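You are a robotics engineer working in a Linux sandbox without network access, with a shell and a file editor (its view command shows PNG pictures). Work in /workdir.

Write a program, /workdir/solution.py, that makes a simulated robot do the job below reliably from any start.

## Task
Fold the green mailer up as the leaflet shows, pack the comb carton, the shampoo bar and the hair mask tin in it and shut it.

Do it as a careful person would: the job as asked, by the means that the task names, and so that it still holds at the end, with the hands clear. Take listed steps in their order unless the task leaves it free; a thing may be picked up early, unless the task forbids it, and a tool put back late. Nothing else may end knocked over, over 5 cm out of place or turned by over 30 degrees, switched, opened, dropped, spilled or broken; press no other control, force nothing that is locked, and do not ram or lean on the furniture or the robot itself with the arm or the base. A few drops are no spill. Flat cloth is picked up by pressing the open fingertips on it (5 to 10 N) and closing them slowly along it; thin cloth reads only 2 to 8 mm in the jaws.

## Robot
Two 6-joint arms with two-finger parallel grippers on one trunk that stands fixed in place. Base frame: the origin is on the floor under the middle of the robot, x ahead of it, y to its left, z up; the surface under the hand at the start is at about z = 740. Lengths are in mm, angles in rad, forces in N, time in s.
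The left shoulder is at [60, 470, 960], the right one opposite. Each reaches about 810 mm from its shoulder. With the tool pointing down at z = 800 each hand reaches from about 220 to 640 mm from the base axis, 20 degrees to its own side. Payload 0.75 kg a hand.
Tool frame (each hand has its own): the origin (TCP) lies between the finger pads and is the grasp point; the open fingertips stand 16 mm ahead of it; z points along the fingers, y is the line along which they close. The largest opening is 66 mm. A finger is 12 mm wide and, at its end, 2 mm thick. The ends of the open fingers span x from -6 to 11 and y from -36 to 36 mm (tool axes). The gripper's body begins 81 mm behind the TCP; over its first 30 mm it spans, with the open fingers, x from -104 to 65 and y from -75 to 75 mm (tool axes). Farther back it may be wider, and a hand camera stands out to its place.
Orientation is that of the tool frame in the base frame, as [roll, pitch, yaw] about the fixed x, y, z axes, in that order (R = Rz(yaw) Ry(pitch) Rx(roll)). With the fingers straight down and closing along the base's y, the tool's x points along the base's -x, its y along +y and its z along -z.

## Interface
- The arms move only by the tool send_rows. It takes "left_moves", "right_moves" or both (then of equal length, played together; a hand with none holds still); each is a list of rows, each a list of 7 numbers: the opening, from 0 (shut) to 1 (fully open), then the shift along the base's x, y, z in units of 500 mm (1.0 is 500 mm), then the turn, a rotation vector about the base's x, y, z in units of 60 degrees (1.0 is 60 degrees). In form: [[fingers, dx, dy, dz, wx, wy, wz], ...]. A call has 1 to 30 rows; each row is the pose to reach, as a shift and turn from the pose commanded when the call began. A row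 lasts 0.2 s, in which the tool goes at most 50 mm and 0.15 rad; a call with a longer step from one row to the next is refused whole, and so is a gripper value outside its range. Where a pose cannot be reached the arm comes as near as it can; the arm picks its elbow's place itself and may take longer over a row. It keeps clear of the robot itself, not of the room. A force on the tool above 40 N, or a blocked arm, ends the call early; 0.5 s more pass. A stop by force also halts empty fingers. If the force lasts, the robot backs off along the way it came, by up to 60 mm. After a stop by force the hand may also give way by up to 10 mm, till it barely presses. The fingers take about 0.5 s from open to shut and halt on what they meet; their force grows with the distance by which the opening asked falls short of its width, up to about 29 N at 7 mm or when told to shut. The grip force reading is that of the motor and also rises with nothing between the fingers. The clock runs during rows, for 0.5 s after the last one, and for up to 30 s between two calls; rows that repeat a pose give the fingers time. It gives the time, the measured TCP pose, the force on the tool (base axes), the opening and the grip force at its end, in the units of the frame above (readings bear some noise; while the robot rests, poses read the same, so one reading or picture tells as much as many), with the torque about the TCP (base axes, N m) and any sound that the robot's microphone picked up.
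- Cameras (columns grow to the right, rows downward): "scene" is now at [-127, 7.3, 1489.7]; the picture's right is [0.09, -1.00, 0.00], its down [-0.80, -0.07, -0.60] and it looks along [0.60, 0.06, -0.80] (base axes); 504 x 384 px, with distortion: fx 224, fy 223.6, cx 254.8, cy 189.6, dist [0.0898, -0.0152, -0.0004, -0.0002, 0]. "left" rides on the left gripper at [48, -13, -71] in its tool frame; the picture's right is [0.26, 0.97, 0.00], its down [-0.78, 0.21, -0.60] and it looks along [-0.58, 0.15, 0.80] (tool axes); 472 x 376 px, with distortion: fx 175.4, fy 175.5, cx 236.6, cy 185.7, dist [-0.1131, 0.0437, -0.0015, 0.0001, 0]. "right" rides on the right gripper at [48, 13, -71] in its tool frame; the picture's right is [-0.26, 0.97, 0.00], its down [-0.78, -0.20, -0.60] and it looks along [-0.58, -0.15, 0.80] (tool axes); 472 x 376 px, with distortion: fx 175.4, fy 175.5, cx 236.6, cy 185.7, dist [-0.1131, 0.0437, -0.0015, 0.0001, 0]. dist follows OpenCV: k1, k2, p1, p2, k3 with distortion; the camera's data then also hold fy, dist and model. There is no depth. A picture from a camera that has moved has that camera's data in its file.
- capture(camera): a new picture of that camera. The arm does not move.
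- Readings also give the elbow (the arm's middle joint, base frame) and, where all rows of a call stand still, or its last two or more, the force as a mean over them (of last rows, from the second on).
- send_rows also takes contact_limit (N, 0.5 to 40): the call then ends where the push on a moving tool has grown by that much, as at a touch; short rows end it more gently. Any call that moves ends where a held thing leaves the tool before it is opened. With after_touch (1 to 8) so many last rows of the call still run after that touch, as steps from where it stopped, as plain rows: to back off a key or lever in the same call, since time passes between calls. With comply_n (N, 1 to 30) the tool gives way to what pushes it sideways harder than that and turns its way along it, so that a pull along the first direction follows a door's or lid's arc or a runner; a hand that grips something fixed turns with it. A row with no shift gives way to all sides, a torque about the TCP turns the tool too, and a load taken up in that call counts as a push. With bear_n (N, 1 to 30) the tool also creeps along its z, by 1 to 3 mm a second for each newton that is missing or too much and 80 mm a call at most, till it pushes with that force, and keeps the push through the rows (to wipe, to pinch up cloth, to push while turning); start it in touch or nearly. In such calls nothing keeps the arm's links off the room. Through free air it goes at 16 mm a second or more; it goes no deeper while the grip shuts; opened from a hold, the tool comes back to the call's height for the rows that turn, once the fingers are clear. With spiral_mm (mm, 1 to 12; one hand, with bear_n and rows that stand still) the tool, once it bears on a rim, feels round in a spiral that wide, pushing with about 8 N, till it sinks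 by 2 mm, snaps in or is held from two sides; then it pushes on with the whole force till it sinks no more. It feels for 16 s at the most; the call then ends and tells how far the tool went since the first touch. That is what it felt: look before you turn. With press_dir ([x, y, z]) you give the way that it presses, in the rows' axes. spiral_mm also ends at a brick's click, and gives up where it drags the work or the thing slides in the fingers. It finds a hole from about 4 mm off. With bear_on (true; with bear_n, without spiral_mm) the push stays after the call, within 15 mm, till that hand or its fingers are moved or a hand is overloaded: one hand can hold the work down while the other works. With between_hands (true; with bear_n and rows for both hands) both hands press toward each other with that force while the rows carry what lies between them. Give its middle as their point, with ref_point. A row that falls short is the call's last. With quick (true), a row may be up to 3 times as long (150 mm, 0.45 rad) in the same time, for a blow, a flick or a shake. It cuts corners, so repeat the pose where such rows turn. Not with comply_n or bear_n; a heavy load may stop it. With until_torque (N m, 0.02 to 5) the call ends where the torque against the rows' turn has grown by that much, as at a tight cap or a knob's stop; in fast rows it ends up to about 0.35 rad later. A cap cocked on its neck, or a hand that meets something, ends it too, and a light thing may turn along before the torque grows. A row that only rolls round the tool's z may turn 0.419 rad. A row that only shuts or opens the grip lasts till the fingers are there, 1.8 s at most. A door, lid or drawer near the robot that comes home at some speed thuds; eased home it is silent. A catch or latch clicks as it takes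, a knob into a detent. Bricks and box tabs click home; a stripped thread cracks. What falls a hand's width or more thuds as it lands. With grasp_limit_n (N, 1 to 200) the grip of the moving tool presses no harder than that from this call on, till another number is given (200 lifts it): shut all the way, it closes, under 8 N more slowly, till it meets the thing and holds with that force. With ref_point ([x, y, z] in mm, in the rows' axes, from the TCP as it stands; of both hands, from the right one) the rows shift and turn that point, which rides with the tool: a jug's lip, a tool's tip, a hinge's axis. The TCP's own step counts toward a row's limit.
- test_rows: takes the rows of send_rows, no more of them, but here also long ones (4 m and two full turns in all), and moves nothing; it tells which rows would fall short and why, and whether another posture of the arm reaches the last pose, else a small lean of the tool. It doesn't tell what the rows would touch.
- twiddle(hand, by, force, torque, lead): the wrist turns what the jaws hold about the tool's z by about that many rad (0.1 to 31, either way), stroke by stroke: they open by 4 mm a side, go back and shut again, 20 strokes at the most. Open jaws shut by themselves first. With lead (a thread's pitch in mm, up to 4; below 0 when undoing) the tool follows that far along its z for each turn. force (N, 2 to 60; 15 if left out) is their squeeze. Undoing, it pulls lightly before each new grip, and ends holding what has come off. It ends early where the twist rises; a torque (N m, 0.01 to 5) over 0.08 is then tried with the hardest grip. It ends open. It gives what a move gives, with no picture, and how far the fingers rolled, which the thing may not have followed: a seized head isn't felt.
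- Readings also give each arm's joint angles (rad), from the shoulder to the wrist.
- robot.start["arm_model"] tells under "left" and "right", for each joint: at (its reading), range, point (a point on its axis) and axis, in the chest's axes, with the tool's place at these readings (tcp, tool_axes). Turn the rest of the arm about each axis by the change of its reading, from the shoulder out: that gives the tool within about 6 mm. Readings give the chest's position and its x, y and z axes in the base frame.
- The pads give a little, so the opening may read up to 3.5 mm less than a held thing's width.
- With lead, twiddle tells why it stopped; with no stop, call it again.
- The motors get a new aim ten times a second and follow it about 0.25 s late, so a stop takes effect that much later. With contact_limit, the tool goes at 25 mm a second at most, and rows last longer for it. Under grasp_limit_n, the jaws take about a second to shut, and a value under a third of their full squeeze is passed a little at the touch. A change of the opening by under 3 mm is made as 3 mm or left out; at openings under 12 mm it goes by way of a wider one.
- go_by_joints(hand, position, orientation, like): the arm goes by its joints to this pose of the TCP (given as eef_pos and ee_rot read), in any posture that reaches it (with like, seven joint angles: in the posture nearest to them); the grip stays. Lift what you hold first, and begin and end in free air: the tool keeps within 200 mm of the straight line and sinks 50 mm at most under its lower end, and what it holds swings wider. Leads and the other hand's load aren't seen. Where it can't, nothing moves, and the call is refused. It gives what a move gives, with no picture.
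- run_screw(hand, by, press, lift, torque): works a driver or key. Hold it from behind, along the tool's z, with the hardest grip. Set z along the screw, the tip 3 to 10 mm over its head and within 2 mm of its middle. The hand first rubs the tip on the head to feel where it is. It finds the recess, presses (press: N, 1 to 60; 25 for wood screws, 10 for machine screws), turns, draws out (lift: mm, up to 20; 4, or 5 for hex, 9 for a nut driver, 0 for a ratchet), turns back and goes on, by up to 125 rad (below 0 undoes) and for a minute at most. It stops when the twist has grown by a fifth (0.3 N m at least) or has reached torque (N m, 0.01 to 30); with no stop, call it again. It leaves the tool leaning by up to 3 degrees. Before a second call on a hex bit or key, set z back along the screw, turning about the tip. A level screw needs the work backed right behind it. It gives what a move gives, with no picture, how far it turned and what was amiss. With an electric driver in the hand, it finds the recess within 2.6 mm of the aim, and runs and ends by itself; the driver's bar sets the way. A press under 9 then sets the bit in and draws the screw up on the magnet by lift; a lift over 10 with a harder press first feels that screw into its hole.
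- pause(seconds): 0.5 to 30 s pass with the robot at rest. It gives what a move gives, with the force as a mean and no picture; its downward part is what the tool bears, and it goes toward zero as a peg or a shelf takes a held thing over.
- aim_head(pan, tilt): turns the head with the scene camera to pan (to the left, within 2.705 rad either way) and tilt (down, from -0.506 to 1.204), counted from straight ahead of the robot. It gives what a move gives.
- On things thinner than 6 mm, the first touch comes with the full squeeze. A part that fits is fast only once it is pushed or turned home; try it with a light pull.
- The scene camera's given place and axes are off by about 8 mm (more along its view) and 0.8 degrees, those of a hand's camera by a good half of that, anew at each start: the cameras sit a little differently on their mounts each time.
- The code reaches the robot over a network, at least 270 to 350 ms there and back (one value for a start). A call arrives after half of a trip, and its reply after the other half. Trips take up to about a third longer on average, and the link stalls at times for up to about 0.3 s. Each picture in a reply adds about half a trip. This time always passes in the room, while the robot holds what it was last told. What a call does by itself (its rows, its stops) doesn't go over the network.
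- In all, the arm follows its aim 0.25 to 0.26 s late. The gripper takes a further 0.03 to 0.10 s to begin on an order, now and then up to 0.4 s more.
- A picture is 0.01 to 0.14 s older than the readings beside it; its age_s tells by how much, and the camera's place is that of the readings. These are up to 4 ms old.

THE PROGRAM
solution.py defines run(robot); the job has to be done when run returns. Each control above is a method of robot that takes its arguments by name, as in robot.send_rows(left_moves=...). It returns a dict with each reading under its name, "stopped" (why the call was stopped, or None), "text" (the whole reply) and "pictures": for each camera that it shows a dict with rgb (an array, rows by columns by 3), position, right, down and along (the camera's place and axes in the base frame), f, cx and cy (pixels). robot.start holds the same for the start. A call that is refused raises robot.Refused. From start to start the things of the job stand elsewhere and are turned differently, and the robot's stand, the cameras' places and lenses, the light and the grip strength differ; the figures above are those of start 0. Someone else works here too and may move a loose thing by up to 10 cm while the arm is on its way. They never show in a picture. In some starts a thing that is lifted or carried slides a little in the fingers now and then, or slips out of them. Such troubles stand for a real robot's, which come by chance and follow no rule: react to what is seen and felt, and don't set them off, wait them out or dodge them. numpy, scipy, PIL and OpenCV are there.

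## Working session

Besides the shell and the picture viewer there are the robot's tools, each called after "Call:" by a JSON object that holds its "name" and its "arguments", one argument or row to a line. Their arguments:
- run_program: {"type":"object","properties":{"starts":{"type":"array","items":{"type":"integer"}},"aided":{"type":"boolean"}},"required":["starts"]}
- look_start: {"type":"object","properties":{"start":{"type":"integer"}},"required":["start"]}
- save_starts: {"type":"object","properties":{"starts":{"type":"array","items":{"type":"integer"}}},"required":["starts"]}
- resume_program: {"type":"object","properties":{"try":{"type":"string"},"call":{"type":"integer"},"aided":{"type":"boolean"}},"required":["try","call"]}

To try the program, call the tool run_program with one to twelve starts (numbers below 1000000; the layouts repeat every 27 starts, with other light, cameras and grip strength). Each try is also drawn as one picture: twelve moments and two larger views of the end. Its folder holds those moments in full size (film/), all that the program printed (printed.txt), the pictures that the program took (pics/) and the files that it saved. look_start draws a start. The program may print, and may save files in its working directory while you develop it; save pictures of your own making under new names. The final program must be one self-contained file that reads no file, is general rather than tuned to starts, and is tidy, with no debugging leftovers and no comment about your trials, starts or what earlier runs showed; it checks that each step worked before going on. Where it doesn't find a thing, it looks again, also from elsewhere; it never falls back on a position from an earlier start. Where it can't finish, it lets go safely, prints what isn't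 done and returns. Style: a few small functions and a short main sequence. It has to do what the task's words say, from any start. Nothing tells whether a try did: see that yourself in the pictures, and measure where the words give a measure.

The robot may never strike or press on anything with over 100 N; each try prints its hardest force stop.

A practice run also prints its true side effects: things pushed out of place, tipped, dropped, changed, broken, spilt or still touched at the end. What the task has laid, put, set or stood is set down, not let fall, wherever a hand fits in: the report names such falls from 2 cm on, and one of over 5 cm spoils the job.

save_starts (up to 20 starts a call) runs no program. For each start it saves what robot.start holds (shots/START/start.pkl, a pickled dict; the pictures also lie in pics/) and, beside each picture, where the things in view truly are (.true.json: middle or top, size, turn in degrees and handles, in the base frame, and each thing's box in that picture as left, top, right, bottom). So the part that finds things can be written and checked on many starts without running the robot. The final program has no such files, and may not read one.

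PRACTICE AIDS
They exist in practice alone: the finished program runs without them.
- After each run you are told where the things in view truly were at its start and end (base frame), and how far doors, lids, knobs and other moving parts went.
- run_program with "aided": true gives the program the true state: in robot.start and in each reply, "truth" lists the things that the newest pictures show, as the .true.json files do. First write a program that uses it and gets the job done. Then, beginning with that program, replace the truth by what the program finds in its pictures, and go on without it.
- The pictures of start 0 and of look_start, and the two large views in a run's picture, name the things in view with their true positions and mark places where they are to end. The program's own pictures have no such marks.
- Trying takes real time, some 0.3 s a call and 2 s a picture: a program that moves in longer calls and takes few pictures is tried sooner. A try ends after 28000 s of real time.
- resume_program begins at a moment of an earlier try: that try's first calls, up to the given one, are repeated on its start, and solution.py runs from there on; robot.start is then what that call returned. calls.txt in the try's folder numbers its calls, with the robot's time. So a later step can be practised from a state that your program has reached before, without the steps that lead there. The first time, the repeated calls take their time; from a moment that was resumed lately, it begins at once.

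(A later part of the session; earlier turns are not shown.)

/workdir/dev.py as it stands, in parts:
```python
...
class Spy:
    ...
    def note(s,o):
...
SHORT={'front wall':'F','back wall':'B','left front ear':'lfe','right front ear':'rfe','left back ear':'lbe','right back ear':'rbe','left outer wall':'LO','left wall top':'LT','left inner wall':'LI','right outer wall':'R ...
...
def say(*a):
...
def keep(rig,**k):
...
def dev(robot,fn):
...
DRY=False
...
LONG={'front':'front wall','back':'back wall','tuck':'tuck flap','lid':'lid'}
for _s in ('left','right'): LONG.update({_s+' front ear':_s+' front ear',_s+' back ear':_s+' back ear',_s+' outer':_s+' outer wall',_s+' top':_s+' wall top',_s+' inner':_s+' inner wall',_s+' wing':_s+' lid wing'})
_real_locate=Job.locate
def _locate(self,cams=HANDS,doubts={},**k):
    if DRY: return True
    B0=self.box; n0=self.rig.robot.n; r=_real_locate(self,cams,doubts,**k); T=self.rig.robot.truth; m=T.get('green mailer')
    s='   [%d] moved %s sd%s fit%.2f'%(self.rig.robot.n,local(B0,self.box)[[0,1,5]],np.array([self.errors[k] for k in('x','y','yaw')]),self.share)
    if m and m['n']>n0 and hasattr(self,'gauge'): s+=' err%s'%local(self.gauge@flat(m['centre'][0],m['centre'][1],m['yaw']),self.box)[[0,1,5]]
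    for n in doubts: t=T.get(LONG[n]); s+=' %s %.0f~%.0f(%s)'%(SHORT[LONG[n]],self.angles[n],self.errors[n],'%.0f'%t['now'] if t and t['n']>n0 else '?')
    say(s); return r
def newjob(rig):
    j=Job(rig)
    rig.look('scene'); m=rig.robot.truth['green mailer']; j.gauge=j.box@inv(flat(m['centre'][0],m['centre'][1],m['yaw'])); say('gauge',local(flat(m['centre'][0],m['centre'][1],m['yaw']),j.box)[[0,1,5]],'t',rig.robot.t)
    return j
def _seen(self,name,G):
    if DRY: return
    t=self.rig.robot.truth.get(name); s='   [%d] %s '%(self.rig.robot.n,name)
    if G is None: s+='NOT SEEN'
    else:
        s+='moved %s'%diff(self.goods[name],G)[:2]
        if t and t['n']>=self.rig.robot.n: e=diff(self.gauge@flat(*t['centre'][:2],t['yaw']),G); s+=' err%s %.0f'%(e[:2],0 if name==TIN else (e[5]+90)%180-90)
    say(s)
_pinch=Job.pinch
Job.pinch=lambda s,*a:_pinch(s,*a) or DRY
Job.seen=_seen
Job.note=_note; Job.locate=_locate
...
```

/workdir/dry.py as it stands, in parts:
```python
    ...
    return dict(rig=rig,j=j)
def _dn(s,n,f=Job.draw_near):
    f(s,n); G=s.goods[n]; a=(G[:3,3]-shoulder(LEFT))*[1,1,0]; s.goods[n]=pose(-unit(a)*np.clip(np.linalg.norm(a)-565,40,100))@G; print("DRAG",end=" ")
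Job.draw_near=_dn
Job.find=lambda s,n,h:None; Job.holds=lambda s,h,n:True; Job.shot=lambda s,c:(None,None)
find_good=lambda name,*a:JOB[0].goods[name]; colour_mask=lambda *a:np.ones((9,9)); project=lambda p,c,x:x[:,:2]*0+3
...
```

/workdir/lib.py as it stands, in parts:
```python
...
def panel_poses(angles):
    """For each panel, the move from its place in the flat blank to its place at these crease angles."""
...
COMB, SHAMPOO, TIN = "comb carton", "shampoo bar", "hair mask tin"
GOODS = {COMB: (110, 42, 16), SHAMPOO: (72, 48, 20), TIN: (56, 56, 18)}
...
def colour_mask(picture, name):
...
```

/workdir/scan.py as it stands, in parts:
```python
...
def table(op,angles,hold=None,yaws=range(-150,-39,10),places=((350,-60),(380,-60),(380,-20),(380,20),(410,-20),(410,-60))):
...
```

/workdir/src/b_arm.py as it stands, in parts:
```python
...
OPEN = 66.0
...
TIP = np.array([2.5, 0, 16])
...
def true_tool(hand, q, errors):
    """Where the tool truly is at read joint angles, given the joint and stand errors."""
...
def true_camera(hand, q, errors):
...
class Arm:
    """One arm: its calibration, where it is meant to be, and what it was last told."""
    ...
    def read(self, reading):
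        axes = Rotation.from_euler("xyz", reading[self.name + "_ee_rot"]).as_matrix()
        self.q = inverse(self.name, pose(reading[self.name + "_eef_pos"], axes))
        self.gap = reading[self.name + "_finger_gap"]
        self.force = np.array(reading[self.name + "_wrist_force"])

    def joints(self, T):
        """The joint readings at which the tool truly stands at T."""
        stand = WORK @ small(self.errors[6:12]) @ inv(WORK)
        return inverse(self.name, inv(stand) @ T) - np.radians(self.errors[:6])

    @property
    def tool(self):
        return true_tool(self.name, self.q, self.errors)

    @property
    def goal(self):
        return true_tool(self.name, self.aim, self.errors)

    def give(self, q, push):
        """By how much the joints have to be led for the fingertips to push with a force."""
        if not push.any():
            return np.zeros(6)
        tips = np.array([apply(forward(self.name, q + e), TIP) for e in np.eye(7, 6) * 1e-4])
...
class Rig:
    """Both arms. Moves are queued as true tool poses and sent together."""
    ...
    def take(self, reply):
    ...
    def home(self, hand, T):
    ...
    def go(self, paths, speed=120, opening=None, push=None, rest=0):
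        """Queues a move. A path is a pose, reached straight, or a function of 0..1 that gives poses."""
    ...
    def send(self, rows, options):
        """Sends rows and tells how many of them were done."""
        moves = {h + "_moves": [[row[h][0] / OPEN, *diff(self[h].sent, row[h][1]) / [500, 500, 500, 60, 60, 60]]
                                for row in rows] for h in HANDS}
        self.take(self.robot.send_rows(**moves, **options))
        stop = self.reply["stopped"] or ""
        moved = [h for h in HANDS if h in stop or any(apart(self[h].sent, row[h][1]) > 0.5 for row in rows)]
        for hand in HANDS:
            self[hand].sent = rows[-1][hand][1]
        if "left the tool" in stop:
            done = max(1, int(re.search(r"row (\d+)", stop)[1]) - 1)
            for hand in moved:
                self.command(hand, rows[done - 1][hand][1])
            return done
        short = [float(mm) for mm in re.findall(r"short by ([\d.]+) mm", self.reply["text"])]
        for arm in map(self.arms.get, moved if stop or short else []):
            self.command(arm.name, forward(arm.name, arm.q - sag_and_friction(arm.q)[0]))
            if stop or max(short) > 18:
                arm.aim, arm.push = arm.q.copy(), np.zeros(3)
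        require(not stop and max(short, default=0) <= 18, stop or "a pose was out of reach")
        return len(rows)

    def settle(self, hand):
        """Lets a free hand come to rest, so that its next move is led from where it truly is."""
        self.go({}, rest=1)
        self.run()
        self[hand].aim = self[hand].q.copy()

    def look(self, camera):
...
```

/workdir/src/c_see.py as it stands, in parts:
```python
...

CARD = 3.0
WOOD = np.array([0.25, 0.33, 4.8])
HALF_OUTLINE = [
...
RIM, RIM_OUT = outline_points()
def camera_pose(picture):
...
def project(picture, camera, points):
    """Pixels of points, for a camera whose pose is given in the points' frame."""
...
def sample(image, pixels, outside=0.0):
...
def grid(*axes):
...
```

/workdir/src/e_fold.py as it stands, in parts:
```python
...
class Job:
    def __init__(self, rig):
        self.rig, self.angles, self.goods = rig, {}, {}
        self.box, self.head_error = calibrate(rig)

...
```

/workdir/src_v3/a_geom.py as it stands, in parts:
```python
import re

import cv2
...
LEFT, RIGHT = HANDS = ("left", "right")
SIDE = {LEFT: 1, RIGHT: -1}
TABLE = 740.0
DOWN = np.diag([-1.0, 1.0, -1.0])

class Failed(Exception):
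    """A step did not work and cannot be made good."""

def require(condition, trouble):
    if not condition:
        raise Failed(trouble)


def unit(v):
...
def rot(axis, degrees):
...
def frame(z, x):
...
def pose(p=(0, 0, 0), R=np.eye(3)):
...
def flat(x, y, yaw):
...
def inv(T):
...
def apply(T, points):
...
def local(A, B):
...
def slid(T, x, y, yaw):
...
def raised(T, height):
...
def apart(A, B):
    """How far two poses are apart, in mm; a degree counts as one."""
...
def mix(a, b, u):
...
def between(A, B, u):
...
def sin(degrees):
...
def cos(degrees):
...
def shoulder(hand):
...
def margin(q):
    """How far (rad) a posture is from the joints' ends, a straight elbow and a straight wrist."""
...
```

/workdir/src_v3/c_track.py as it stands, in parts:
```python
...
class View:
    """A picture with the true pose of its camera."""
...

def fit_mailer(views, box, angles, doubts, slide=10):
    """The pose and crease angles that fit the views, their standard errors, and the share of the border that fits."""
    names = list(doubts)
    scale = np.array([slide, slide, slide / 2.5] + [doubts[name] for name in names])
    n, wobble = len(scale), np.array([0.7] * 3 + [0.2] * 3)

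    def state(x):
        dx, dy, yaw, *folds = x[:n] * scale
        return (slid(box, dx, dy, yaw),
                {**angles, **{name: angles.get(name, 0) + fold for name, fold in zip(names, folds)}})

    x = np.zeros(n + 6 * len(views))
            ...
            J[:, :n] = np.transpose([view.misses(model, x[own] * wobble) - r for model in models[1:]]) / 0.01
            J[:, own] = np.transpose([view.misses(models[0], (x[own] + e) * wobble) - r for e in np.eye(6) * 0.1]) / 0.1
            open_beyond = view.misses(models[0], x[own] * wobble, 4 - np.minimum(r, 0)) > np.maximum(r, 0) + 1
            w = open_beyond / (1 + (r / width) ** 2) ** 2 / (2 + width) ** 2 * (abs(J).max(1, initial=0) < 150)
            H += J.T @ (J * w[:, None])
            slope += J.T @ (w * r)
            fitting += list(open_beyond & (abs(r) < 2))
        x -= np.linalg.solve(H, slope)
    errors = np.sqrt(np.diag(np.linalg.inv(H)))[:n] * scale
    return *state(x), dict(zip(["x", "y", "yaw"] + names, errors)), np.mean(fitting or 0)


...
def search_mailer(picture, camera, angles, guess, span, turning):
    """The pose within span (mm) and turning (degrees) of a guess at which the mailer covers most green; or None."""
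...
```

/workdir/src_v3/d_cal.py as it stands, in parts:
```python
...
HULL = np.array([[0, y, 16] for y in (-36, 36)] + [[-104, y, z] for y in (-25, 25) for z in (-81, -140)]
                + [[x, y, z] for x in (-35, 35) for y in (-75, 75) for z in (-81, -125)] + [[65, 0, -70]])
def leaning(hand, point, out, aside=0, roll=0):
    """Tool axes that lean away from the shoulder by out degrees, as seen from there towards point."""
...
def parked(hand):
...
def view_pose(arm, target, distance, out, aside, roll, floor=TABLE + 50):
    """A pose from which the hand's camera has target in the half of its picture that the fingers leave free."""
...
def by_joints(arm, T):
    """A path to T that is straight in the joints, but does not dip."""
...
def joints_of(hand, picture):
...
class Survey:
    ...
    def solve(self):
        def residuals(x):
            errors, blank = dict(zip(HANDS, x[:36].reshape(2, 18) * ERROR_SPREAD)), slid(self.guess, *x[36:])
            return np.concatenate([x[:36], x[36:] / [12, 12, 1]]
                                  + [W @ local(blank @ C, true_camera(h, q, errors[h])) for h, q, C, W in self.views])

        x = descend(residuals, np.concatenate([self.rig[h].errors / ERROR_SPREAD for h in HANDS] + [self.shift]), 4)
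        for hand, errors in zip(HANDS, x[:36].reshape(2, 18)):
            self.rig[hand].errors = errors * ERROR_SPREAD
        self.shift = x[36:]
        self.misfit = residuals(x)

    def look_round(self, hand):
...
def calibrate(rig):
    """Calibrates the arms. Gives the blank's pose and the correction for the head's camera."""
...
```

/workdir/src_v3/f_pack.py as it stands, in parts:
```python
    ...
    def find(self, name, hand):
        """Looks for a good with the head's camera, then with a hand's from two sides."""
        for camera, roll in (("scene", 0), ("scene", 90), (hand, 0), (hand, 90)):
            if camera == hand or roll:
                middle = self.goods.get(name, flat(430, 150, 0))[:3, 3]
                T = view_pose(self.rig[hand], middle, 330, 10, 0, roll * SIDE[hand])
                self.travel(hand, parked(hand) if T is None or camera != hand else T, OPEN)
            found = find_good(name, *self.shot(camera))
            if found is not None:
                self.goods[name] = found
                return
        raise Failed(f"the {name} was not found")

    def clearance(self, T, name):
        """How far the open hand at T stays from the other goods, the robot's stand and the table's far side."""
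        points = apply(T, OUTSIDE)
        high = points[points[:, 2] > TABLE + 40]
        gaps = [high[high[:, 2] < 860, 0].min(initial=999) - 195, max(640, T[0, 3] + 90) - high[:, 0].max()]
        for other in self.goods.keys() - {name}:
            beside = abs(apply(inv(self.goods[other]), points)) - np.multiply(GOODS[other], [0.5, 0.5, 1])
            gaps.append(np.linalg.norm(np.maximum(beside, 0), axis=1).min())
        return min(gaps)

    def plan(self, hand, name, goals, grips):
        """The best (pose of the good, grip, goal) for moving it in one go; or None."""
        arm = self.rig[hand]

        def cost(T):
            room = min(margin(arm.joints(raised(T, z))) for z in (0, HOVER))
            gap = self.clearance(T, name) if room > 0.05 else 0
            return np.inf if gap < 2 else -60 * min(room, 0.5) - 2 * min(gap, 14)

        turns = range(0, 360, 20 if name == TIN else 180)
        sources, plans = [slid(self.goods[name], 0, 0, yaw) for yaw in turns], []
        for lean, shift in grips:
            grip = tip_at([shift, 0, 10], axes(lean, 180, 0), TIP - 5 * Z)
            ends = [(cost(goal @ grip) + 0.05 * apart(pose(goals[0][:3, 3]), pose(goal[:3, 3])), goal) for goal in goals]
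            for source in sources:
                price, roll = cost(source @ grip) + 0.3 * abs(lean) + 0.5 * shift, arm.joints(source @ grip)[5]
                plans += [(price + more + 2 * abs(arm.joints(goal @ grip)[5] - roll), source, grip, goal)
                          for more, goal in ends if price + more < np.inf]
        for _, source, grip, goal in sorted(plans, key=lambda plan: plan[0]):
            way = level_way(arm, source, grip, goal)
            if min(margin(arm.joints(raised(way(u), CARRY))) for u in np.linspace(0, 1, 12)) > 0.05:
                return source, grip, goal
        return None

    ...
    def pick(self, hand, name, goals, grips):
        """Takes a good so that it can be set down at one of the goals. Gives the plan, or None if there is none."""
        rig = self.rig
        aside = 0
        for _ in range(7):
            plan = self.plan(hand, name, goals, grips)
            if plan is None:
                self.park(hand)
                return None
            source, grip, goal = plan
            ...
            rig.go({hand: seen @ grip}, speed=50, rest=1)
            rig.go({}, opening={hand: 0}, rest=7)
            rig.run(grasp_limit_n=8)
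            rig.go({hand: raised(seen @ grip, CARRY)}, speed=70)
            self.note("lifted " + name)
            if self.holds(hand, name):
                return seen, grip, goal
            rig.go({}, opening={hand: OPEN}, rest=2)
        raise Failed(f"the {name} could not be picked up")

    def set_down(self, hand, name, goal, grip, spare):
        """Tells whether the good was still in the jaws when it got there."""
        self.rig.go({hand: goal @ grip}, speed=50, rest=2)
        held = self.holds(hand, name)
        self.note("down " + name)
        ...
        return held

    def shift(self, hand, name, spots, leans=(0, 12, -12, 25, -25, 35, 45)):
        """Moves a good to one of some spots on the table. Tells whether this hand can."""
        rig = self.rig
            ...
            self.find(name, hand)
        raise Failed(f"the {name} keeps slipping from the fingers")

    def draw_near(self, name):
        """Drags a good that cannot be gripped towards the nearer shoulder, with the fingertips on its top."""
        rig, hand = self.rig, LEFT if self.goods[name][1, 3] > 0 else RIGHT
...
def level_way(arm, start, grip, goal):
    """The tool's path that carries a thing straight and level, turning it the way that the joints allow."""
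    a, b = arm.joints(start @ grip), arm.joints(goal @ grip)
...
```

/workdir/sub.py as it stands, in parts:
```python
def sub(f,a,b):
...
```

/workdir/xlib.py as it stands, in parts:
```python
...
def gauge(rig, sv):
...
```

```bash
cd /workdir && cp -r src src_v4 && rm src/e_fold.py src/f_pack.py && cat > src/e_job.py <<'E'


# ------------------------------------------------------- the state of work

def axes(lean, toward, camera):
    """Tool axes: the fingers point down, by lean degrees towards one compass direction; the camera is on another."""
    return rot(Z, toward) @ rot(Y, -lean) @ DOWN @ rot(Z, toward + 180 - camera)


def tip_at(point, R, tip=TIP):
    """The tool's pose with axes R and a fingertip at a point."""
    return pose(np.array(point, float) - R @ tip, R)


def finger(R, way, opening):
    """In the tool's frame, the tip of the finger that lies farther along a direction."""
    return TIP + np.sign(R[:, 1] @ way) * opening / 2 * Y


def through(points, u):
    """The point at 0..1 of a line through evenly timed points."""
    return np.array([np.interp(u, np.linspace(0, 1, len(points)), column) for column in np.transpose(points)])


class Job:
    """Where the mailer and the goods are, how far each crease is bent, and the moves that all steps share."""

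    def __init__(self, rig):
        self.rig, self.angles, self.goods = rig, {}, {}
        self.box, self.head_error = calibrate(rig)

    def panel(self, name, angles):
        """A panel's pose in the mailer's frame, with some creases at other angles than they have."""
        return panel_poses({**self.angles, **angles})[name]

    def shot(self, camera):
        """A new picture, and the true pose of its camera."""
        picture = self.rig.look(camera)
        if camera == "scene":
            return picture, self.head_error @ camera_pose(picture)
        return picture, true_camera(camera, joints_of(camera, picture), self.rig[camera].errors)

    def locate(self, doubts={}, undone={}):
        """Corrects the mailer's pose and the doubtful angles; takes the undone angles if they fit clearly better."""
        views = [View(*self.shot(hand)) for hand in HANDS]
        fits = [fit_mailer(views, self.box, self.angles, doubts)]
        if undone:
            box, angles, share = fit_mailer(views, self.box, {**self.angles, **undone}, {**doubts, **dict.fromkeys(undone, 10)})
            self.rather(fits[0][2], share, undone, angles)
            fits.append((box, angles, share - 0.08))
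        for camera in ("scene", *HANDS):
            if max(fit[2] for fit in fits) < 0.45:
                guess = search_mailer(*self.shot(camera), self.angles, self.box, 120, 32)
                fits += [] if guess is None else [fit_mailer(views, guess, self.angles, doubts)]
        self.box, self.angles, self.share = max(fits, key=lambda fit: fit[2])
        require(self.share > 0.25, "the mailer is not to be seen in the shape that it should have")

    def travel(self, hand, T, opening):
        self.rig.go({hand: by_joints(self.rig[hand], T)}, speed=200, opening={hand: opening})
        self.rig.settle(hand)

    def hover(self, hand, place, opening, doubts={}):
        """Goes to a pose that place() gives from the mailer's, and follows the mailer if it has moved."""
        for _ in range(3):
            aim = place()
            self.travel(hand, aim, opening)
            self.locate(doubts)
            if apart(aim, place()) < 8:
                return

    def park(self, hand):
        self.rig.go({hand: by_joints(self.rig[hand], parked(hand))}, speed=200)

    def watch(self, hand):
        """Puts a free hand where its camera sees the mailer's side."""
        s = -SIDE[hand]
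        self.travel(hand, self.box @ tip_at([s * 190, -20, 130], axes(20, 90 + s * 50, 90 - s * 40)), 0)

    def press(self, hand, force, rest=1):
        self.rig.go({}, push={hand: [0, 0, -force]}, rest=rest)

    def back_off(self, hand, distance, opening=None):
        self.press(hand, 0, 0)
        if opening is not None:
            self.rig.go({}, opening={hand: opening}, rest=4)
        self.rig.go({hand: self.rig[hand].goal @ pose([0, 0, -distance])})

    def pinch(self, hand, what, thickness=CARD):
        """Shuts the jaws and makes sure that card of that thickness is between them."""
        self.rig.go({}, opening={hand: 0}, rest=4)
        self.rig.run()
        require(-2.2 < self.rig[hand].gap - thickness < 3, f"the {what} is not in the jaws")

    def trace(self, hand, shape, keys, speed, steps=4):
        """Goes through the poses and openings that shape gives along a line of keys."""
        for u in np.linspace(0, 1, steps * (len(keys) - 1) + 1)[1:]:
            T, opening = shape(self, hand, *through(keys, u))
            self.rig.go({hand: T}, speed=speed, opening={hand: opening})

    def carry(self, hand, goal, limit=np.inf, lift=4):
        """Slides the held mailer over the table, with its rim short of a limit ahead."""
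        grip, start = inv(self.box) @ self.rig[hand].goal, self.box

        def way(u):
            box = between(start, goal, u)
            return pose([min(0, limit - apply(box, RIM)[:, 0].max()), 0, lift * min(1, 8 * u, 8 - 8 * u)]) @ box @ grip
        self.rig.go({hand: way}, speed=70, push={hand: [0, 0, 0]})
        self.box = way(1) @ inv(grip)

    def tilt(self, hand, point, axis, degrees, grip):
        """Tips the held mailer about a line of its own frame."""
        self.rig.go({hand: self.box @ pose(point, rot(axis, degrees)) @ pose(-np.array(point, float)) @ grip}, speed=50)
E
cat > src/f_walls.py <<'E'


# ------------------------------------------------ the front and back walls
# Card springs back, so each crease is bent well past its place. The right hand holds the mailer by HANDLE.

HANDLE = "right back ear"
STATION_FRONT = flat(370, -50, -142)
FRONT_AXES = axes(50, 55, -35)


def peel_handle(job):
    """One fingertip presses beside the ear's crease, the other lifts its edge by friction. Tells whether it is up."""
    rig = job.rig
    grip = lambda angle, z, shift: raised(job.box @ job.panel(HANDLE, {HANDLE: angle}) @ tip_at(
        [146.5 - shift, 88, 0], axes(2.9, 180, 270), TIP - 30 * Y), z)
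    job.hover(RIGHT, lambda: grip(-1.5, 30, 0), 60)
    top = max(a for a in range(25, 51, 5) if a == 25 or margin(rig[RIGHT].joints(grip(a, 6, 0))) > 0.06)
    rig.go({RIGHT: grip(-1.5, -1, 0)}, speed=40)
    job.press(RIGHT, 11)
    rig.run()
    rig.go({RIGHT: lambda u: grip(mix(-1.5, 2, u), -2, 2 * u)}, speed=4, opening={RIGHT: 40})
    rig.go({RIGHT: lambda u: grip(mix(2, top, u), -2, 2.5)}, speed=60)
    rig.run(grasp_limit_n=7)
    job.note("peeled %d" % top, RIGHT)
    rig.go({RIGHT: grip(top, 6, 2.5)}, opening={RIGHT: rig[RIGHT].gap + 6}, push={RIGHT: [0, 0, 0]}, rest=1)
    rig.go({RIGHT: grip(top / 2, 55, 0)})
    rig.run(grasp_limit_n=200)
    job.angles[HANDLE] = 18
    job.locate({HANDLE: 12})
    return job.angles[HANDLE] > 8


def handle_grip(job, angle):
    return job.box @ job.panel(HANDLE, {HANDLE: angle}) @ tip_at([127, 88, 1.5], axes(90, 180, 270))


def take_handle(job):
    """Slips a finger under the peeled ear, pinches it and stands it up."""
    rig, R = job.rig, axes(50, 180, 270)
    low = lambda x, z: job.box @ tip_at([x, 88, z], R, finger(R, -Z, 28))
    job.travel(RIGHT, low(152, 30), 26)
    rig.go({RIGHT: low(150, 5)}, speed=60)
    rig.go({RIGHT: low(129, 5)}, speed=40, rest=2)
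    rig.go({RIGHT: handle_grip(job, 40)}, speed=20, opening={RIGHT: 0}, rest=2)
    job.pinch(RIGHT, HANDLE)
    if min(rig[RIGHT].joints(handle_grip(job, angle))[4] for angle in range(40, 91, 5)) < 0.3:
        job.carry(RIGHT, slid(job.box, 0, 0, 16), FAR_EDGE)
    rig.go({RIGHT: lambda u: handle_grip(job, mix(40, 90, u))})
    job.angles[HANDLE] = 90


def under_front_wall(job):
    """The right hand tips the blank so that a left finger gets under its front edge; then it holds the floor down."""
    rig, grip = job.rig, inv(job.box) @ job.rig[RIGHT].goal
    low = lambda y, z: job.box @ tip_at([-24, y, z], FRONT_AXES, finger(FRONT_AXES, -Z, 42))
    rig.go({RIGHT: handle_grip(job, 120)}, rest=3)
    rig.go({RIGHT: job.box @ grip})
    job.travel(LEFT, low(-150, 35), 40)
    job.tilt(RIGHT, [0, 300, 0], X, -3.2, grip)
    rig.go({LEFT: low(-148, 4)}, speed=60, rest=2)
    rig.go({LEFT: low(-117, 4)}, speed=50)
    job.tilt(RIGHT, [0, 300, 0], X, 0, grip)
    job.back_off(RIGHT, 45, 24)
    job.angles.update({"front": 10, HANDLE: 59})
    job.box = slid(job.box, -3, 4, 0)
    floor = lambda z: job.box @ tip_at([-12, 45, z], axes(25, -125, -35))
    job.travel(RIGHT, floor(85), 0)
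    rig.go({RIGHT: floor(2)})
    job.press(RIGHT, 17)
    job.locate({"front": 8, HANDLE: 10})


def raise_front_wall(job):
    """The left finger swings the wall up and presses it nearly flat on the floor, so that it stays upright."""
    rig = job.rig

    def arc(angle, opening=22):
        tip = apply(job.panel("front", {"front": angle}), [-24, np.interp(angle, [75, 135], [-117, -123]), -1])
        return job.box @ tip_at(tip, FRONT_AXES, finger(FRONT_AXES, -Z, opening + 2))
    rig.go({LEFT: lambda u: arc(mix(10, 70, u), 40)}, speed=70)
    rig.go({LEFT: arc(75)}, opening={LEFT: 22})
    job.angles["front"] = 70
    job.locate({"front": 10}, {"front": 0})
    require(job.angles["front"] > 40, "the front wall has not come up")
    job.keep()
    rig.go({LEFT: lambda u: arc(mix(75, 135, u))}, speed=70)
    rig.go({LEFT: lambda u: arc(mix(135, 150, u))}, speed=30, rest=1)
    for force in (10, 20, 29):
        rig.go({}, push={LEFT: job.box[:3, :3] @ [0, 0.35 * force, -0.94 * force]}, rest=force // 3)
    job.note("over", RIGHT)
    job.angles.update({"front": 89, "left front ear": -37, "right front ear": -37})
    rig.go({LEFT: lambda u: arc(mix(145, 80, u))}, speed=100, push={LEFT: [0, 0, 0]})
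    job.back_off(LEFT, 70)
    job.back_off(RIGHT, 100)
    job.locate({"front": 6, "left front ear": 8, "right front ear": 8})
    require(job.angles["front"] > 75, "the front wall does not stay up")


def raise_back_wall(job):
    """The right hand swings the wall up by its ear, and goes on holding it; a left finger keeps the blank in place."""
    rig = job.rig
    grip = lambda angle, x=0, z=0: job.box @ pose([x, 0, z]) @ job.panel("back", {"back": angle}) @ tip_at(
        [90, 66, 39], axes(66, -90, 90))
    stop = lambda y, z: job.box @ tip_at([42, y, z], axes(50, 60, -30))
    job.travel(LEFT, stop(-105, 40), 0)
    job.hover(RIGHT, lambda: grip(0, 14, 45) @ pose([0, 0, -20]), 60, {HANDLE: 10})
    rig.go({RIGHT: grip(0, 14), LEFT: stop(-75, 10)}, speed=80)
    rig.go({RIGHT: grip(0), LEFT: stop(-64, 10)}, speed=30, opening={RIGHT: 30})
    job.pinch(RIGHT, HANDLE)
    job.angles.update({"back": 45, HANDLE: 90})
    rig.go({RIGHT: lambda u: grip(45 * u)}, speed=60, rest=2)
    job.note("back 45", RIGHT)
    job.back_off(LEFT, 100)
    swing_back(job, 70, 5)
    swing_back(job, 91, 10)
    job.note("back 92", RIGHT, LEFT)
    swing_back(job, 46, 0)


def swing_back(job, angle, force):
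    """Turns the back wall by its held ear, and presses the mailer on the table."""
    wall = lambda angle: job.box @ job.panel("back", {"back": angle})
    start = job.angles["back"]
    grip = inv(wall(start)) @ job.rig[RIGHT].goal
    job.rig.go({RIGHT: lambda u: wall(mix(start, angle, u)) @ grip}, speed=70, push={RIGHT: [0, 0, -min(force, 7)]})
    job.press(RIGHT, force)
    job.angles["back"] = angle


def raise_walls(job):
    require(any(peel_handle(job) for _ in range(4)), "the ear could not be lifted off the table")
    take_handle(job)
    job.carry(RIGHT, STATION_FRONT, FAR_EDGE)
    job.locate()
    under_front_wall(job)
    raise_front_wall(job)
    job.keep()
    raise_back_wall(job)
    job.keep()
E
cat > src/g_sides.py <<'E'


# ------------------------------------------------- the ears and side walls

STATION = {LEFT: flat(382, -60, -119), RIGHT: flat(385, 20, -78)}
# Pushing the left back ear in: its angle, the tip's height, and the tool's lean, heading and camera side.
SWEEP = np.array([(0, 35, 52, 20, 172), (28, 35, 50, 30, 163), (50, 35, 41, 40, 150), (75, 35, 34, 50, 135),
                  (100, 36, 30, 60, 120), (130, 38, 30, 72, 105), (165, 40, 38, 78, 95)], float)


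def fold_back_ear(job, hand):
    """Shut fingertips push the ear in from under the lid's wing. Tells whether it has stayed in."""
    rig, s, ear = job.rig, -SIDE[hand], hand + " back ear"

    def at(angle, out=0):
        height, lean, *ways = (np.interp(angle, SWEEP[:, 0], column) for column in SWEEP.T[1:])
        point = apply(job.panel(ear, {ear: angle}), [s * (132 + out), 59 + height, -5])
        return job.box @ tip_at(point, axes(lean, *(90 + s * (90 - np.array(ways)))))
    before = job.angles.get(ear, 0)
    job.travel(hand, raised(at(before - 16, 25), 40), 0)
    rig.go({hand: at(before - 16)})
    for start, end, wall, force in ((before - 16, 65, 92, 22), (65, 110, 82, 4), (110, 165, 92, 22)):
        if hand == LEFT:
            swing_back(job, wall, force)
        job.angles[ear] = end
        rig.go({hand: lambda u: at(mix(start, end, u))}, speed=70, rest=7 if end == 165 else 1)
    job.note("ear 165", hand)
    job.angles[ear] = 92
    rig.go({hand: lambda u: at(mix(165, 110, u))})
    rig.go({hand: raised(at(105), 60)})
    job.locate({"back": 3}, {ear: min(before, 50)})
    return job.angles[ear] > 70


def fold_front_ear(job, hand):
    """Pinches the ear from above and turns it in; then it draws the front wall upright by it."""
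    rig, ear = job.rig, hand + " front ear"
    grip = lambda angle, up=0: raised(job.box @ job.panel(ear, {ear: angle}) @ tip_at(
        [-SIDE[hand] * 129, -110, 1.5], rot(Z, SIDE[hand] * 11) @ axes(90, 90, 0)), up)
    job.hover(hand, lambda: grip(job.angles[ear], 45), 44, {ear: 8, "front": 3})
    start, front = job.angles[ear], job.angles["front"]
    rig.go({hand: grip(start)}, speed=60)
    job.pinch(hand, ear)
    job.angles[ear] = 85
    rig.go({hand: lambda u: grip(mix(start, 162, u))}, rest=7)
    job.note("ear 162", hand)
    rig.go({hand: lambda u: grip(mix(162, 85, u))})
    job.angles["front"] = 92
    rig.go({hand: grip(85)}, speed=40)
    job.pinch(hand, ear)
    rig.go({}, opening={hand: 14}, rest=2)
    rig.go({hand: grip(85, 45)})
    job.angles["front"] = front
    job.note("done", hand)


def fold_ears(job, hand):
    require(any(fold_back_ear(job, hand) for _ in range(2)), f"the {hand} back ear does not stay in")
    if hand == LEFT:
        swing_back(job, 50, 2)
    fold_front_ear(job, hand)


def at_side(job, hand, x, z, lean, opening):
    """The tool with its inner fingertip x out from the middle and z high, leaning outwards; and its opening."""
    s = -SIDE[hand]
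    R = rot(X, 8) @ axes(lean, 90 + 90 * s, 90 - s * np.interp(lean, [0, 30, 43], [0, 35, 90]))
    return job.box @ tip_at([s * x, -10, z], R, finger(R, -s * X, opening)), opening


def curl_side(job, hand):
    """The other hand tips the mailer; the fingers get under the side, stand it up and bend it over the ears."""
    rig, s, other = job.rig, -SIDE[hand], HANDS[hand == LEFT]
    grip = inv(job.box) @ rig[other].goal
    arc = [(96 + r * cos(angle), r * sin(angle), 43, 0)
           for angle, r in ((12, 132), (28, 126), (42, 110), (55, 85), (68, 62), (80, 58), (92, 55))]
    job.travel(hand, *at_side(job, hand, 262, 45, 43, 0))
    job.tilt(other, [-s * 93, 0, 0], Y, -s * 5, grip)
    job.trace(hand, at_side, [(262, 45, 43, 0), (258, 5, 43, 0), (230, 5, 43, 0), arc[0]], 50, 1)
    job.tilt(other, [-s * 93, 0, 0], Y, 0, grip)
    job.angles[hand + " outer"] = 90
    job.trace(hand, at_side, arc, 100, 3)
    job.note("outer", hand)
    job.trace(hand, at_side, [arc[-1], (100, 112, 34, 0), (98, 114, 30, 64)], 100)
    job.angles.update({hand + " top": 85, hand + " inner": 95, hand + " front ear": 90, hand + " back ear": 90})
    job.trace(hand, at_side, [(98, 114, 30, 64), (75, 110, 28, 64), (52, 97, 25, 64), (38, 80, 22, 64)], 100, 3)
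    job.keep()


def seat_tabs(job, hand):
    """The jaws bring the inner wall against the outer one, and stroke it down with a light grip till it clicks."""
    rig = job.rig
    job.trace(hand, at_side, [(38, 80, 22, 64), (35, 60, 14, 63), (37, 38, 6, 60), (44, 22, 2, 53), (56, 11, 0, 40),
                              (66, 8, 0, 30), (73, 8, 0, 23)], 100, 3)
    rig.heard = ""
    for force in (3, 6, 4):
        rig.go({hand: at_side(job, hand, 83, 24, 0, 12)[0]}, speed=50, opening={hand: 14}, push={hand: [0, 0, 0]}, rest=2)
        rig.squeeze(hand, force)
        rig.go({hand: at_side(job, hand, 84, 15, 0, 10)[0]}, speed=20, push={hand: [0, 0, -2 * force]}, rest=5)
        rig.run()
        job.note("pushed", hand)
        if rig.heard.count("click") >= 2:
            break
    job.back_off(hand, 95, 30)
    rig.run(grasp_limit_n=200)


def lock_side(job, hand):
    """Seats the inner wall's tabs, and presses them home from above."""
    rig, s = job.rig, -SIDE[hand]
    on_top = lambda z: job.box @ tip_at([s * 86, -8, z], axes(20, 90, 90 - 90 * s))
    seat_tabs(job, hand)
    job.keep()
    job.travel(hand, on_top(105), 0)
    job.locate({"back": 2}, {hand + " outer": 48, hand + " top": 40, hand + " inner": 65})
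    require(job.angles[hand + " outer"] > 80, f"the {hand} wall's tabs do not hold")
    rig.go({hand: on_top(75)}, speed=40)
    job.press(hand, 20, 6)
    with suppress(Stopped):
        rig.run()
    rig.go({hand: on_top(100)}, push={hand: [0, 0, 0]})
    job.note("off", hand)


def fold_left_side(job):
    """The right hand holds the back wall, and leans it back where the lid's wing is in the way."""
    job.carry(RIGHT, STATION[LEFT], lift=6)
    job.watch(LEFT)
    swing_back(job, 92, 22)
    job.locate({}, {"back": 20})
    require(job.angles["back"] > 80, "the back wall has not come up")
    fold_ears(job, LEFT)
    swing_back(job, 80, 4)
    job.locate({"back": 4})
    job.keep()
    curl_side(job, LEFT)
    swing_back(job, 90, 12)
    lock_side(job, LEFT)
    job.keep()


def fold_right_side(job):
    """The left hand takes the mailer over, by its finished wall."""
    job.travel(LEFT, *at_side(job, LEFT, 73.5, 100, 0, 30))
    job.rig.go({LEFT: at_side(job, LEFT, 73.5, 22, 0, 30)[0]}, speed=70)
    job.pinch(LEFT, "left wall", WALL)
    job.back_off(RIGHT, 70, 16)
    job.angles[HANDLE] = 62
    job.locate({"back": 4, HANDLE: 10})
    job.carry(LEFT, STATION[LEFT], lift=2)
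    job.press(LEFT, 10)
    job.locate()
    fold_ears(job, RIGHT)
    job.keep()
    job.park(RIGHT)
    job.carry(LEFT, STATION[RIGHT])
    job.press(LEFT, 6)
    job.watch(RIGHT)
    job.locate({"back": 3})
    curl_side(job, RIGHT)
    lock_side(job, RIGHT)
    job.angles.update({"front": 89, "back": 89})
    job.park(RIGHT)
    job.carry(LEFT, STATION_LID)
    job.back_off(LEFT, 90, 30)
    job.park(LEFT)
    job.keep()
E
cat > src/i_lid.py <<'E'


# ----------------------------------------------------------------- the lid

STATION_LID = flat(405, -15, -90)


def hold_wall(job, hand):
    grip = lambda out: job.box @ tip_at([-SIDE[hand] * 88.5, -30, 54], axes(26, 90, 90)) @ pose([0, 0, -out])
    job.hover(hand, lambda: grip(65), 36)
    job.rig.go({hand: grip(0)}, speed=60)
    job.pinch(hand, hand + " wall", WALL)
    job.press(hand, 10)


def crease_tuck(job):
    """Bends the tuck by its right edge, only so far that it will bear on the front wall and keep the lid shut."""
    rig = job.rig
    grip = lambda angle, out=0: job.box @ job.panel("tuck", {"tuck": angle}) @ tip_at(
        [51, 270, 1.5], axes(90, 210, 120)) @ pose([0, 0, -out])
    job.travel(RIGHT, grip(0, 60), 50)
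    rig.go({RIGHT: grip(0)}, speed=60)
    job.pinch(RIGHT, "tuck")
    job.angles["tuck"] = 63
    rig.go({RIGHT: lambda u: grip(120 * u)}, rest=6)
    rig.go({RIGHT: lambda u: grip(mix(120, 65, u))})
    job.pinch(RIGHT, "tuck")
    rig.go({}, opening={RIGHT: 20}, rest=2)
    rig.go({RIGHT: grip(65, 70)})
    job.note("tuck", RIGHT)


def at_wing(job, hand, angle, out=0):
    """The tool, from the side, with its front fingertip on a wing and the other behind the lid; and its opening."""
    s, wing = -SIDE[hand], hand + " wing"
    tip = apply(job.panel(wing, {wing: angle}), [s * 128, 184, -1.5])
    R, opening = axes(75, 90 + 90 * s, 90 + 90 * s), np.clip(64 - tip[1] + (175 - angle) / 6, 0, OPEN)
    return job.box @ tip_at(tip, R, finger(R, -Y, opening)) @ pose([0, 0, -out]), opening


def fold_wing(job, hand):
    """A finger sweeps the wing round; then the jaws squeeze it against the lid. Tells whether it has stayed in."""
    wing = hand + " wing"
    job.travel(hand, *at_wing(job, hand, -25, 50))
    job.trace(hand, at_wing, [(-25, 50), (-25, 0)], 70, 1)
    job.trace(hand, at_wing, [(-25,), (175,)], 70, 20)
    job.rig.go({}, opening={hand: 0}, rest=9)
    job.trace(hand, at_wing, [(195,), (95,)], 120, 5)
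    job.angles[wing] = 96
    job.trace(hand, at_wing, [(95, 0), (95, 60)], 120, 1)
    job.note("free", hand)
    job.locate({}, {wing: 20})
    return job.angles[wing] > 70


def over_lid(job, hand, panel, y, angles, pitch, way, opening, up):
    """The tool with one fingertip on the outside of the lid or the tuck; and its opening."""
    tip = apply(job.panel(panel, angles), [20, y, -1.5]) + up * Z
    R = rot(X, pitch) @ axes(20, 180, 0)
    return job.box @ tip_at(tip, R, finger(R, way, opening)), opening


def astride_tuck(job, hand, lid, tuck, r, up):
    """One fingertip is on the tuck, r from its crease, and one on the lid."""
    pitch = np.interp(lid, [30, 45, 58, 66], [0, 17, 28, 33])
    opening = min(OPEN, (r * sin(tuck) + 3) / cos(lid - pitch))
    return over_lid(job, hand, "tuck", 245 + r, {"lid": lid, "tuck": tuck}, pitch, -Y, opening, up)


def on_lid(job, hand, lid, pitch, opening, up):
    return over_lid(job, hand, "lid", 207, {"lid": lid}, pitch, Y, opening, up)


def press_lid(job):
    """The jaws come down astride the tuck, steer it in behind the front wall, and press the lid home."""
    lid, tuck = np.clip(job.angles.get("lid", 0), 0, 58), job.angles["tuck"]
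    keys = [(max(lid, key[0]), *key[1:]) for key in (
        (0, tuck, 46, 30), (0, tuck, 46, 0), (5, 95, 44, 0), (15, 124, 41, 0), (30, 126, 38, 0), (45, 126, 38, 0),
        (58, 126, 38, 0), (66, 124, 37, 0))]
    job.travel(RIGHT, *astride_tuck(job, RIGHT, *keys[0]))
    job.trace(RIGHT, astride_tuck, keys[:2], 50)
    job.press(RIGHT, 5)
    job.trace(RIGHT, astride_tuck, keys[1:], 40)
    job.press(RIGHT, 5, 2)
    job.note("lid 66 124", RIGHT)
    job.trace(RIGHT, on_lid, [(66, 33, 40, 0), (68, 10, OPEN, 0)], 40)
    job.trace(RIGHT, on_lid, [(68, 10, OPEN, 0), (90, 10, OPEN, 0)], 30, 8)
    job.press(RIGHT, 12, 8)
    job.press(RIGHT, 0)
    job.trace(RIGHT, on_lid, [(90, 10, OPEN, 0), (90, 10, OPEN, 60)], 40, 1)
    job.park(RIGHT)


def shut_lid(job):
    """Tells whether the lid has stayed shut."""
    job.locate({"tuck": 4, "lid": 4})
    job.keep()
    press_lid(job)
    job.angles.update({"lid": 91, "tuck": 89})
    job.locate({"lid": 3}, {"lid": 45, "tuck": 68})
    return job.angles["lid"] > 83


def shut(job):
    for hand, other in ((RIGHT, LEFT), (LEFT, RIGHT)):
        hold_wall(job, other)
        if hand == RIGHT:
            crease_tuck(job)
            job.park(RIGHT)
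        require(any(fold_wing(job, hand) for _ in range(2)), f"the {hand} wing does not stay in")
        job.back_off(other, 80, 30)
        job.park(other)
        job.park(hand)
    job.keep()
    job.travel(LEFT, job.box @ tip_at([-230, -40, 122], axes(85, 0, 0)), OPEN)
    require(any(shut_lid(job) for _ in range(3)), "the lid does not stay shut")
    job.park(LEFT)
    job.rig.run()
    job.note("end", "scene")
E
cat > src/h_pack.py <<'E'


# -------------------------------------------------------- moving the goods

HOVER, CARRY = 60, 32
HUB = [(340, 0), (370, -35), (310, -30), (310, 30), (390, 10)]
STORE = [(x, y) for y in (-640, -770, -705) for x in (350, 480)]
OUTSIDE = np.vstack([HULL] + [[2.5 + x * (5 + 0.28 * d), y * out, 16 - d] for d in (0, 10, 20, 35, 55)
                              for out in (33, 35 + 0.44 * d) for x in (-1, 0, 1) for y in (-1, 1)])


def find(job, name, hand):
    """Looks for a good on the table with the head's camera, then with a hand's from two sides."""
    for camera, roll in (("scene", 0), ("scene", 90), (hand, 0), (hand, 90)):
        if camera == hand or roll:
            middle = job.goods.get(name, flat(430, 150, 0))[:3, 3]
            T = view_pose(job.rig[hand], middle, 330, 10, 0, roll * SIDE[hand])
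            job.travel(hand, parked(hand) if T is None or camera != hand else T, OPEN)
        found = find_good(name, *job.shot(camera))
        if found is not None:
            job.goods[name] = found
            return
    raise Failed(f"the {name} was not found")


def clearance(job, T, name):
    """How far the open hand at T stays from the other goods, the robot's stand and the table's far side."""
    points = apply(T, OUTSIDE)
    high = points[points[:, 2] > TABLE + 40]
    gaps = [high[high[:, 2] < 860, 0].min(initial=999) - 195, max(640, T[0, 3] + 90) - high[:, 0].max()]
    for other in job.goods.keys() - {name}:
        beside = abs(apply(inv(job.goods[other]), points)) - np.multiply(GOODS[other], [0.5, 0.5, 1])
        gaps.append(np.linalg.norm(np.maximum(beside, 0), axis=1).min())
    return min(gaps)


def level_way(arm, start, grip, goal):
    """The tool's path that carries a thing straight and level, turning it the way that the joints allow."""
    a, b = arm.joints(start @ grip), arm.joints(goal @ grip)
    heading = lambda u: (true_tool(arm.name, mix(a, b, u), arm.errors) @ inv(grip))[:3, 0]
    return lambda u: raised(pose(mix(start[:3, 3], goal[:3, 3], u), frame(Z, heading(u))) @ grip, CARRY)


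def plan_move(job, hand, name, goals, grips):
    """The best (pose of the good, grip, goal) for moving it in one go; or None."""
    arm = job.rig[hand]

    def cost(T):
        room = min(margin(arm.joints(raised(T, z))) for z in (0, HOVER))
        gap = clearance(job, T, name) if room > 0.05 else 0
        return np.inf if gap < 2 else -60 * min(room, 0.5) - 2 * min(gap, 14)
    sources, plans = [slid(job.goods[name], 0, 0, yaw) for yaw in range(0, 360, 20 if name == TIN else 180)], []
    for lean, shift in grips:
        grip = tip_at([shift, 0, 10], axes(lean, 180, 0), TIP - 5 * Z)
        ends = [(cost(goal @ grip) + 0.05 * apart(pose(goals[0][:3, 3]), pose(goal[:3, 3])), goal) for goal in goals]
        for source in sources:
            price, roll = cost(source @ grip) + 0.3 * abs(lean) + 0.5 * shift, arm.joints(source @ grip)[5]
            plans += [(price + more + 2 * abs(arm.joints(goal @ grip)[5] - roll), source, grip, goal)
                      for more, goal in ends if price + more < np.inf]
    for _, *plan in sorted(plans, key=lambda plan: plan[0]):
        way = level_way(arm, *plan)
        if min(margin(arm.joints(way(u))) for u in np.linspace(0, 1, 12)) > 0.05:
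            return plan
    return None


def holds(job, hand, name):
    job.rig.run()
    return -7 < job.rig[hand].gap - GOODS[name][1] < 5


def grasp(job, hand, name, T):
    """Comes down to T, takes the good gently and lifts it. Tells whether it is held."""
    rig = job.rig
    rig.go({hand: by_joints(rig[hand], raised(T, HOVER))})
    rig.go({hand: raised(T, 25)}, speed=70)
    rig.go({hand: T}, speed=50, rest=1)
    rig.squeeze(hand, 8)
    rig.go({hand: raised(T, CARRY)}, speed=70, rest=2)
    job.note("lifted " + name)
    return holds(job, hand, name)


def pick(job, hand, name, goals, grips):
    """Takes a good so that it can be set down at one of the goals. Gives the plan, or None if there is none."""
    aside = 0
    for _ in range(7):
        plan = plan_move(job, hand, name, goals, grips)
        if plan is None:
            job.park(hand)
            return None
        source, grip, goal = plan
        job.travel(hand, between(raised(source @ grip, HOVER), parked(hand), aside), OPEN)
        seen = find_good(name, *job.shot(hand), source[:2, 3], (140, 140))
        job.seen(name, seen)
        if seen is None:
            find(job, name, hand)
            aside = (aside + 0.1) % 0.3
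            continue
        job.goods[name] = seen
        seen = pose(seen[:3, 3], source[:3, :3]) if name == TIN else min(
            (seen, slid(seen, 0, 0, 180)), key=lambda T: apart(T, source))
        if apart(seen, source) < 8 and grasp(job, hand, name, seen @ grip):
            return seen, grip, goal
    raise Failed(f"the {name} could not be picked up")


def set_down(job, hand, name, goal, grip, spare):
    """Tells whether the good was still in the jaws when it got there."""
    job.rig.go({hand: goal @ grip}, speed=50, rest=2)
    held = holds(job, hand, name)
    job.note("down " + name)
    job.rig.go({}, opening={hand: min(OPEN, GOODS[name][1] + spare)}, rest=3)
    job.rig.run(grasp_limit_n=200)
    return held


def shift(job, hand, name, spots, leans=(0, 12, -12, 25, -25, 35, 45)):
    """Moves a good to one of some spots on the table. Tells whether this hand can."""
    goals = [pose([*spot, TABLE + 2], rot(Z, yaw)) for spot in spots for yaw in range(0, 360, 20)]
    grips = [(lean, along) for lean in leans for along in (0, 25)[:1 + (name == COMB)]]
    for _ in range(4):
        plan = pick(job, hand, name, goals, grips)
        if plan is None:
            return False
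        _, grip, goal = plan
        job.rig.go({hand: level_way(job.rig[hand], *plan)}, speed=150)
        done = holds(job, hand, name) and set_down(job, hand, name, goal, grip, 14)
        job.rig.go({hand: raised(goal @ grip, HOVER)})
        job.park(hand)
        if done:
            job.goods[name] = raised(goal, -2)
            return True
        find(job, name, hand)
    raise Failed(f"the {name} keeps slipping from the fingers")


def draw_near(job, name):
    """Drags a good that cannot be gripped towards the nearer shoulder, with the fingertips on its top."""
    rig, hand = job.rig, LEFT if job.goods[name][1, 3] > 0 else RIGHT

    def touch(good, nearer):
        top = apply(good, GOODS[name][2] * Z)
        away = (top - shoulder(hand)) * [1, 1, 0]
        lean = np.interp(np.linalg.norm(away) - nearer, [560, 700], [15, 44])
        return tip_at(top - nearer * unit(away), leaning(hand, top, lean))
    job.travel(hand, raised(touch(job.goods[name], 30), HOVER), 16)
    seen = find_good(name, *job.shot(hand), job.goods[name][:2, 3], (20, 20))
    if seen is not None:
        far = np.clip(np.linalg.norm((seen[:3, 3] - shoulder(hand))[:2]) - 565, 40, 100)
        rig.go({hand: raised(touch(seen, 6), 20)})
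        rig.go({hand: touch(seen, 6)}, speed=30)
        job.press(hand, 5, 4)
        rig.go({hand: lambda u: touch(seen, 6 + far * u)}, speed=40, rest=2)
        job.note("dragged", hand)
        job.back_off(hand, HOVER)
    job.park(hand)
    find(job, name, hand)


def free_of_goods(job, spots, name, distance):
    return [spot for spot in spots if all(np.linalg.norm(job.goods[other][:2, 3] - spot) > distance
                                          for other in job.goods.keys() - {name})]


def store(job, name, spots):
    """Brings a good to one of some spots on the right; the left hand fetches what the right one cannot reach."""
    spots = free_of_goods(job, spots, name, 125)[:2]
    for _ in range(4):
        if shift(job, RIGHT, name, spots, (0, 12, -12, 25, -25)):
            return
        if job.goods[name][1, 3] > -200 and not job.angles:
            shift(job, LEFT, name, free_of_goods(job, HUB, name, 110))
        if shift(job, RIGHT, name, spots):
            return
        draw_near(job, name)
    raise Failed(f"the {name} cannot be reached")


def set_aside(job):
    """Moves the goods out of the way of the folding, to bare table."""
    for name in GOODS:
        find(job, name, LEFT)
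    picture, camera = job.shot("scene")
    wood, patch = colour_mask(picture, "wood"), grid(np.linspace(-70, 70, 8), np.linspace(-70, 70, 8), [TABLE])
    job.bare = [spot for spot in STORE if sample(wood, project(picture, camera, patch + [*spot, 0])).mean() > 0.9]
    for name in sorted(GOODS, key=lambda name: np.linalg.norm(job.goods[name][:2, 3] - HUB[0])):
        store(job, name, job.bare)
    job.keep()


def put_in(job, name, height, plan):
    """Carries a held good in over the right wall and sets it down. Tells whether it was still held by then."""
    rig, (source, grip, goal) = job.rig, plan
    goal = inv(job.box) @ goal
    at = lambda x, y, z: job.box @ pose([x, y, z], goal[:3, :3])
    rig.go({RIGHT: level_way(rig[RIGHT], source, grip, at(245, -50, 0))}, speed=150)
    rig.go({RIGHT: at(235, -50, 88) @ grip})
    rig.settle(RIGHT)
    job.locate()
    if not holds(job, RIGHT, name):
        return False
    rig.go({RIGHT: at(0, -28, 88) @ grip}, rest=1)
    job.note("over", RIGHT, LEFT)
    held = holds(job, RIGHT, name) and set_down(job, RIGHT, name, job.box @ goal, grip, 6)
    if held:
        rig.go({RIGHT: at(0, goal[1, 3], height + 22) @ grip}, speed=50)
    rig.go({RIGHT: at(0, -28, 88) @ grip}, speed=70)
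    return held


def height_in_box(job, name, heights):
    """The height, of some, at which the hands' cameras see a good lie in the box; or None."""
    for hand in (RIGHT, LEFT):
        shot = job.shot(hand)
        for height in heights:
            seen = find_good(name, *shot, job.box[:2, 3], (70, 70), TABLE + height)
            if seen is not None and (abs(apply(inv(job.box), seen[:3, 3])[:2]) < [70, 45]).all():
                return height
    return None


def pack_good(job, name, height):
    """Sets a good in the middle of the box, on what lies there up to a height."""
    y, over, yaws, lean = (-5, 3, (0, 180), 0) if name == COMB else (-2, 1, (90,), -12)
    for _ in range(5):
        goals = [job.box @ pose([0, y, height + over], rot(Z, yaw)) for yaw in yaws]
        plan = pick(job, RIGHT, name, goals, [(lean, 0)])
        if plan is None:
            store(job, name, job.bare)
            continue
        done = put_in(job, name, height, plan)
        job.inside(name, height)
        done = done or height_in_box(job, name, (height, CARD)) is not None
        job.rig.go({RIGHT: raised(job.box @ pose([235, -22, 0]) @ inv(job.box) @ job.rig[RIGHT].goal, 0)}, speed=150)
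        if done:
            return
        job.park(RIGHT)
        find(job, name, RIGHT)
    raise Failed(f"the {name} could not be brought into the box")


def pack(job):
    job.watch(LEFT)
    height = CARD
    for name in GOODS:
        pack_good(job, name, height)
        height += GOODS[name][2]
    for hand in HANDS:
        job.park(hand)
    job.keep()
E
cat > src/j_main.py <<'E'


# ----------------------------------------------------------- main sequence

STEPS = [("setting the goods aside", set_aside), ("raising the front and back walls", raise_walls),
         ("folding the left side", fold_left_side), ("folding the right side", fold_right_side),
         ("packing the goods", pack), ("shutting the lid", shut)]


def let_go(rig, hand):
    """Lowers a held good till it stands, opens the jaws, and takes the hand out of the way."""
    arm = rig[hand]
    if arm.opening == 0 and arm.gap > 30:
        with suppress(Stopped):
            rig.go({hand: raised(arm.goal, TABLE + 22 - arm.goal[2, 3])}, speed=40)
            rig.run(contact_limit=8)
    rig.go({}, opening={hand: min(OPEN, arm.gap + 12)}, rest=4)
    rig.go({hand: arm.goal @ pose([0, 0, -90])})
    rig.go({hand: by_joints(arm, parked(hand))})
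    rig.run()


def run(robot):
    rig, steps = Rig(robot), list(STEPS)
    try:
        job = Job(rig)
        while steps:
            steps[0][1](job)
            steps.pop(0)
        print("The mailer is folded, packed and shut.")
    except (Failed, robot.Refused) as trouble:
        print(f"Stopped: {trouble}. Not done: {', '.join(name for name, _ in steps)}.")
        for hand in HANDS:
            rig.forget()
            with suppress(Failed, robot.Refused):
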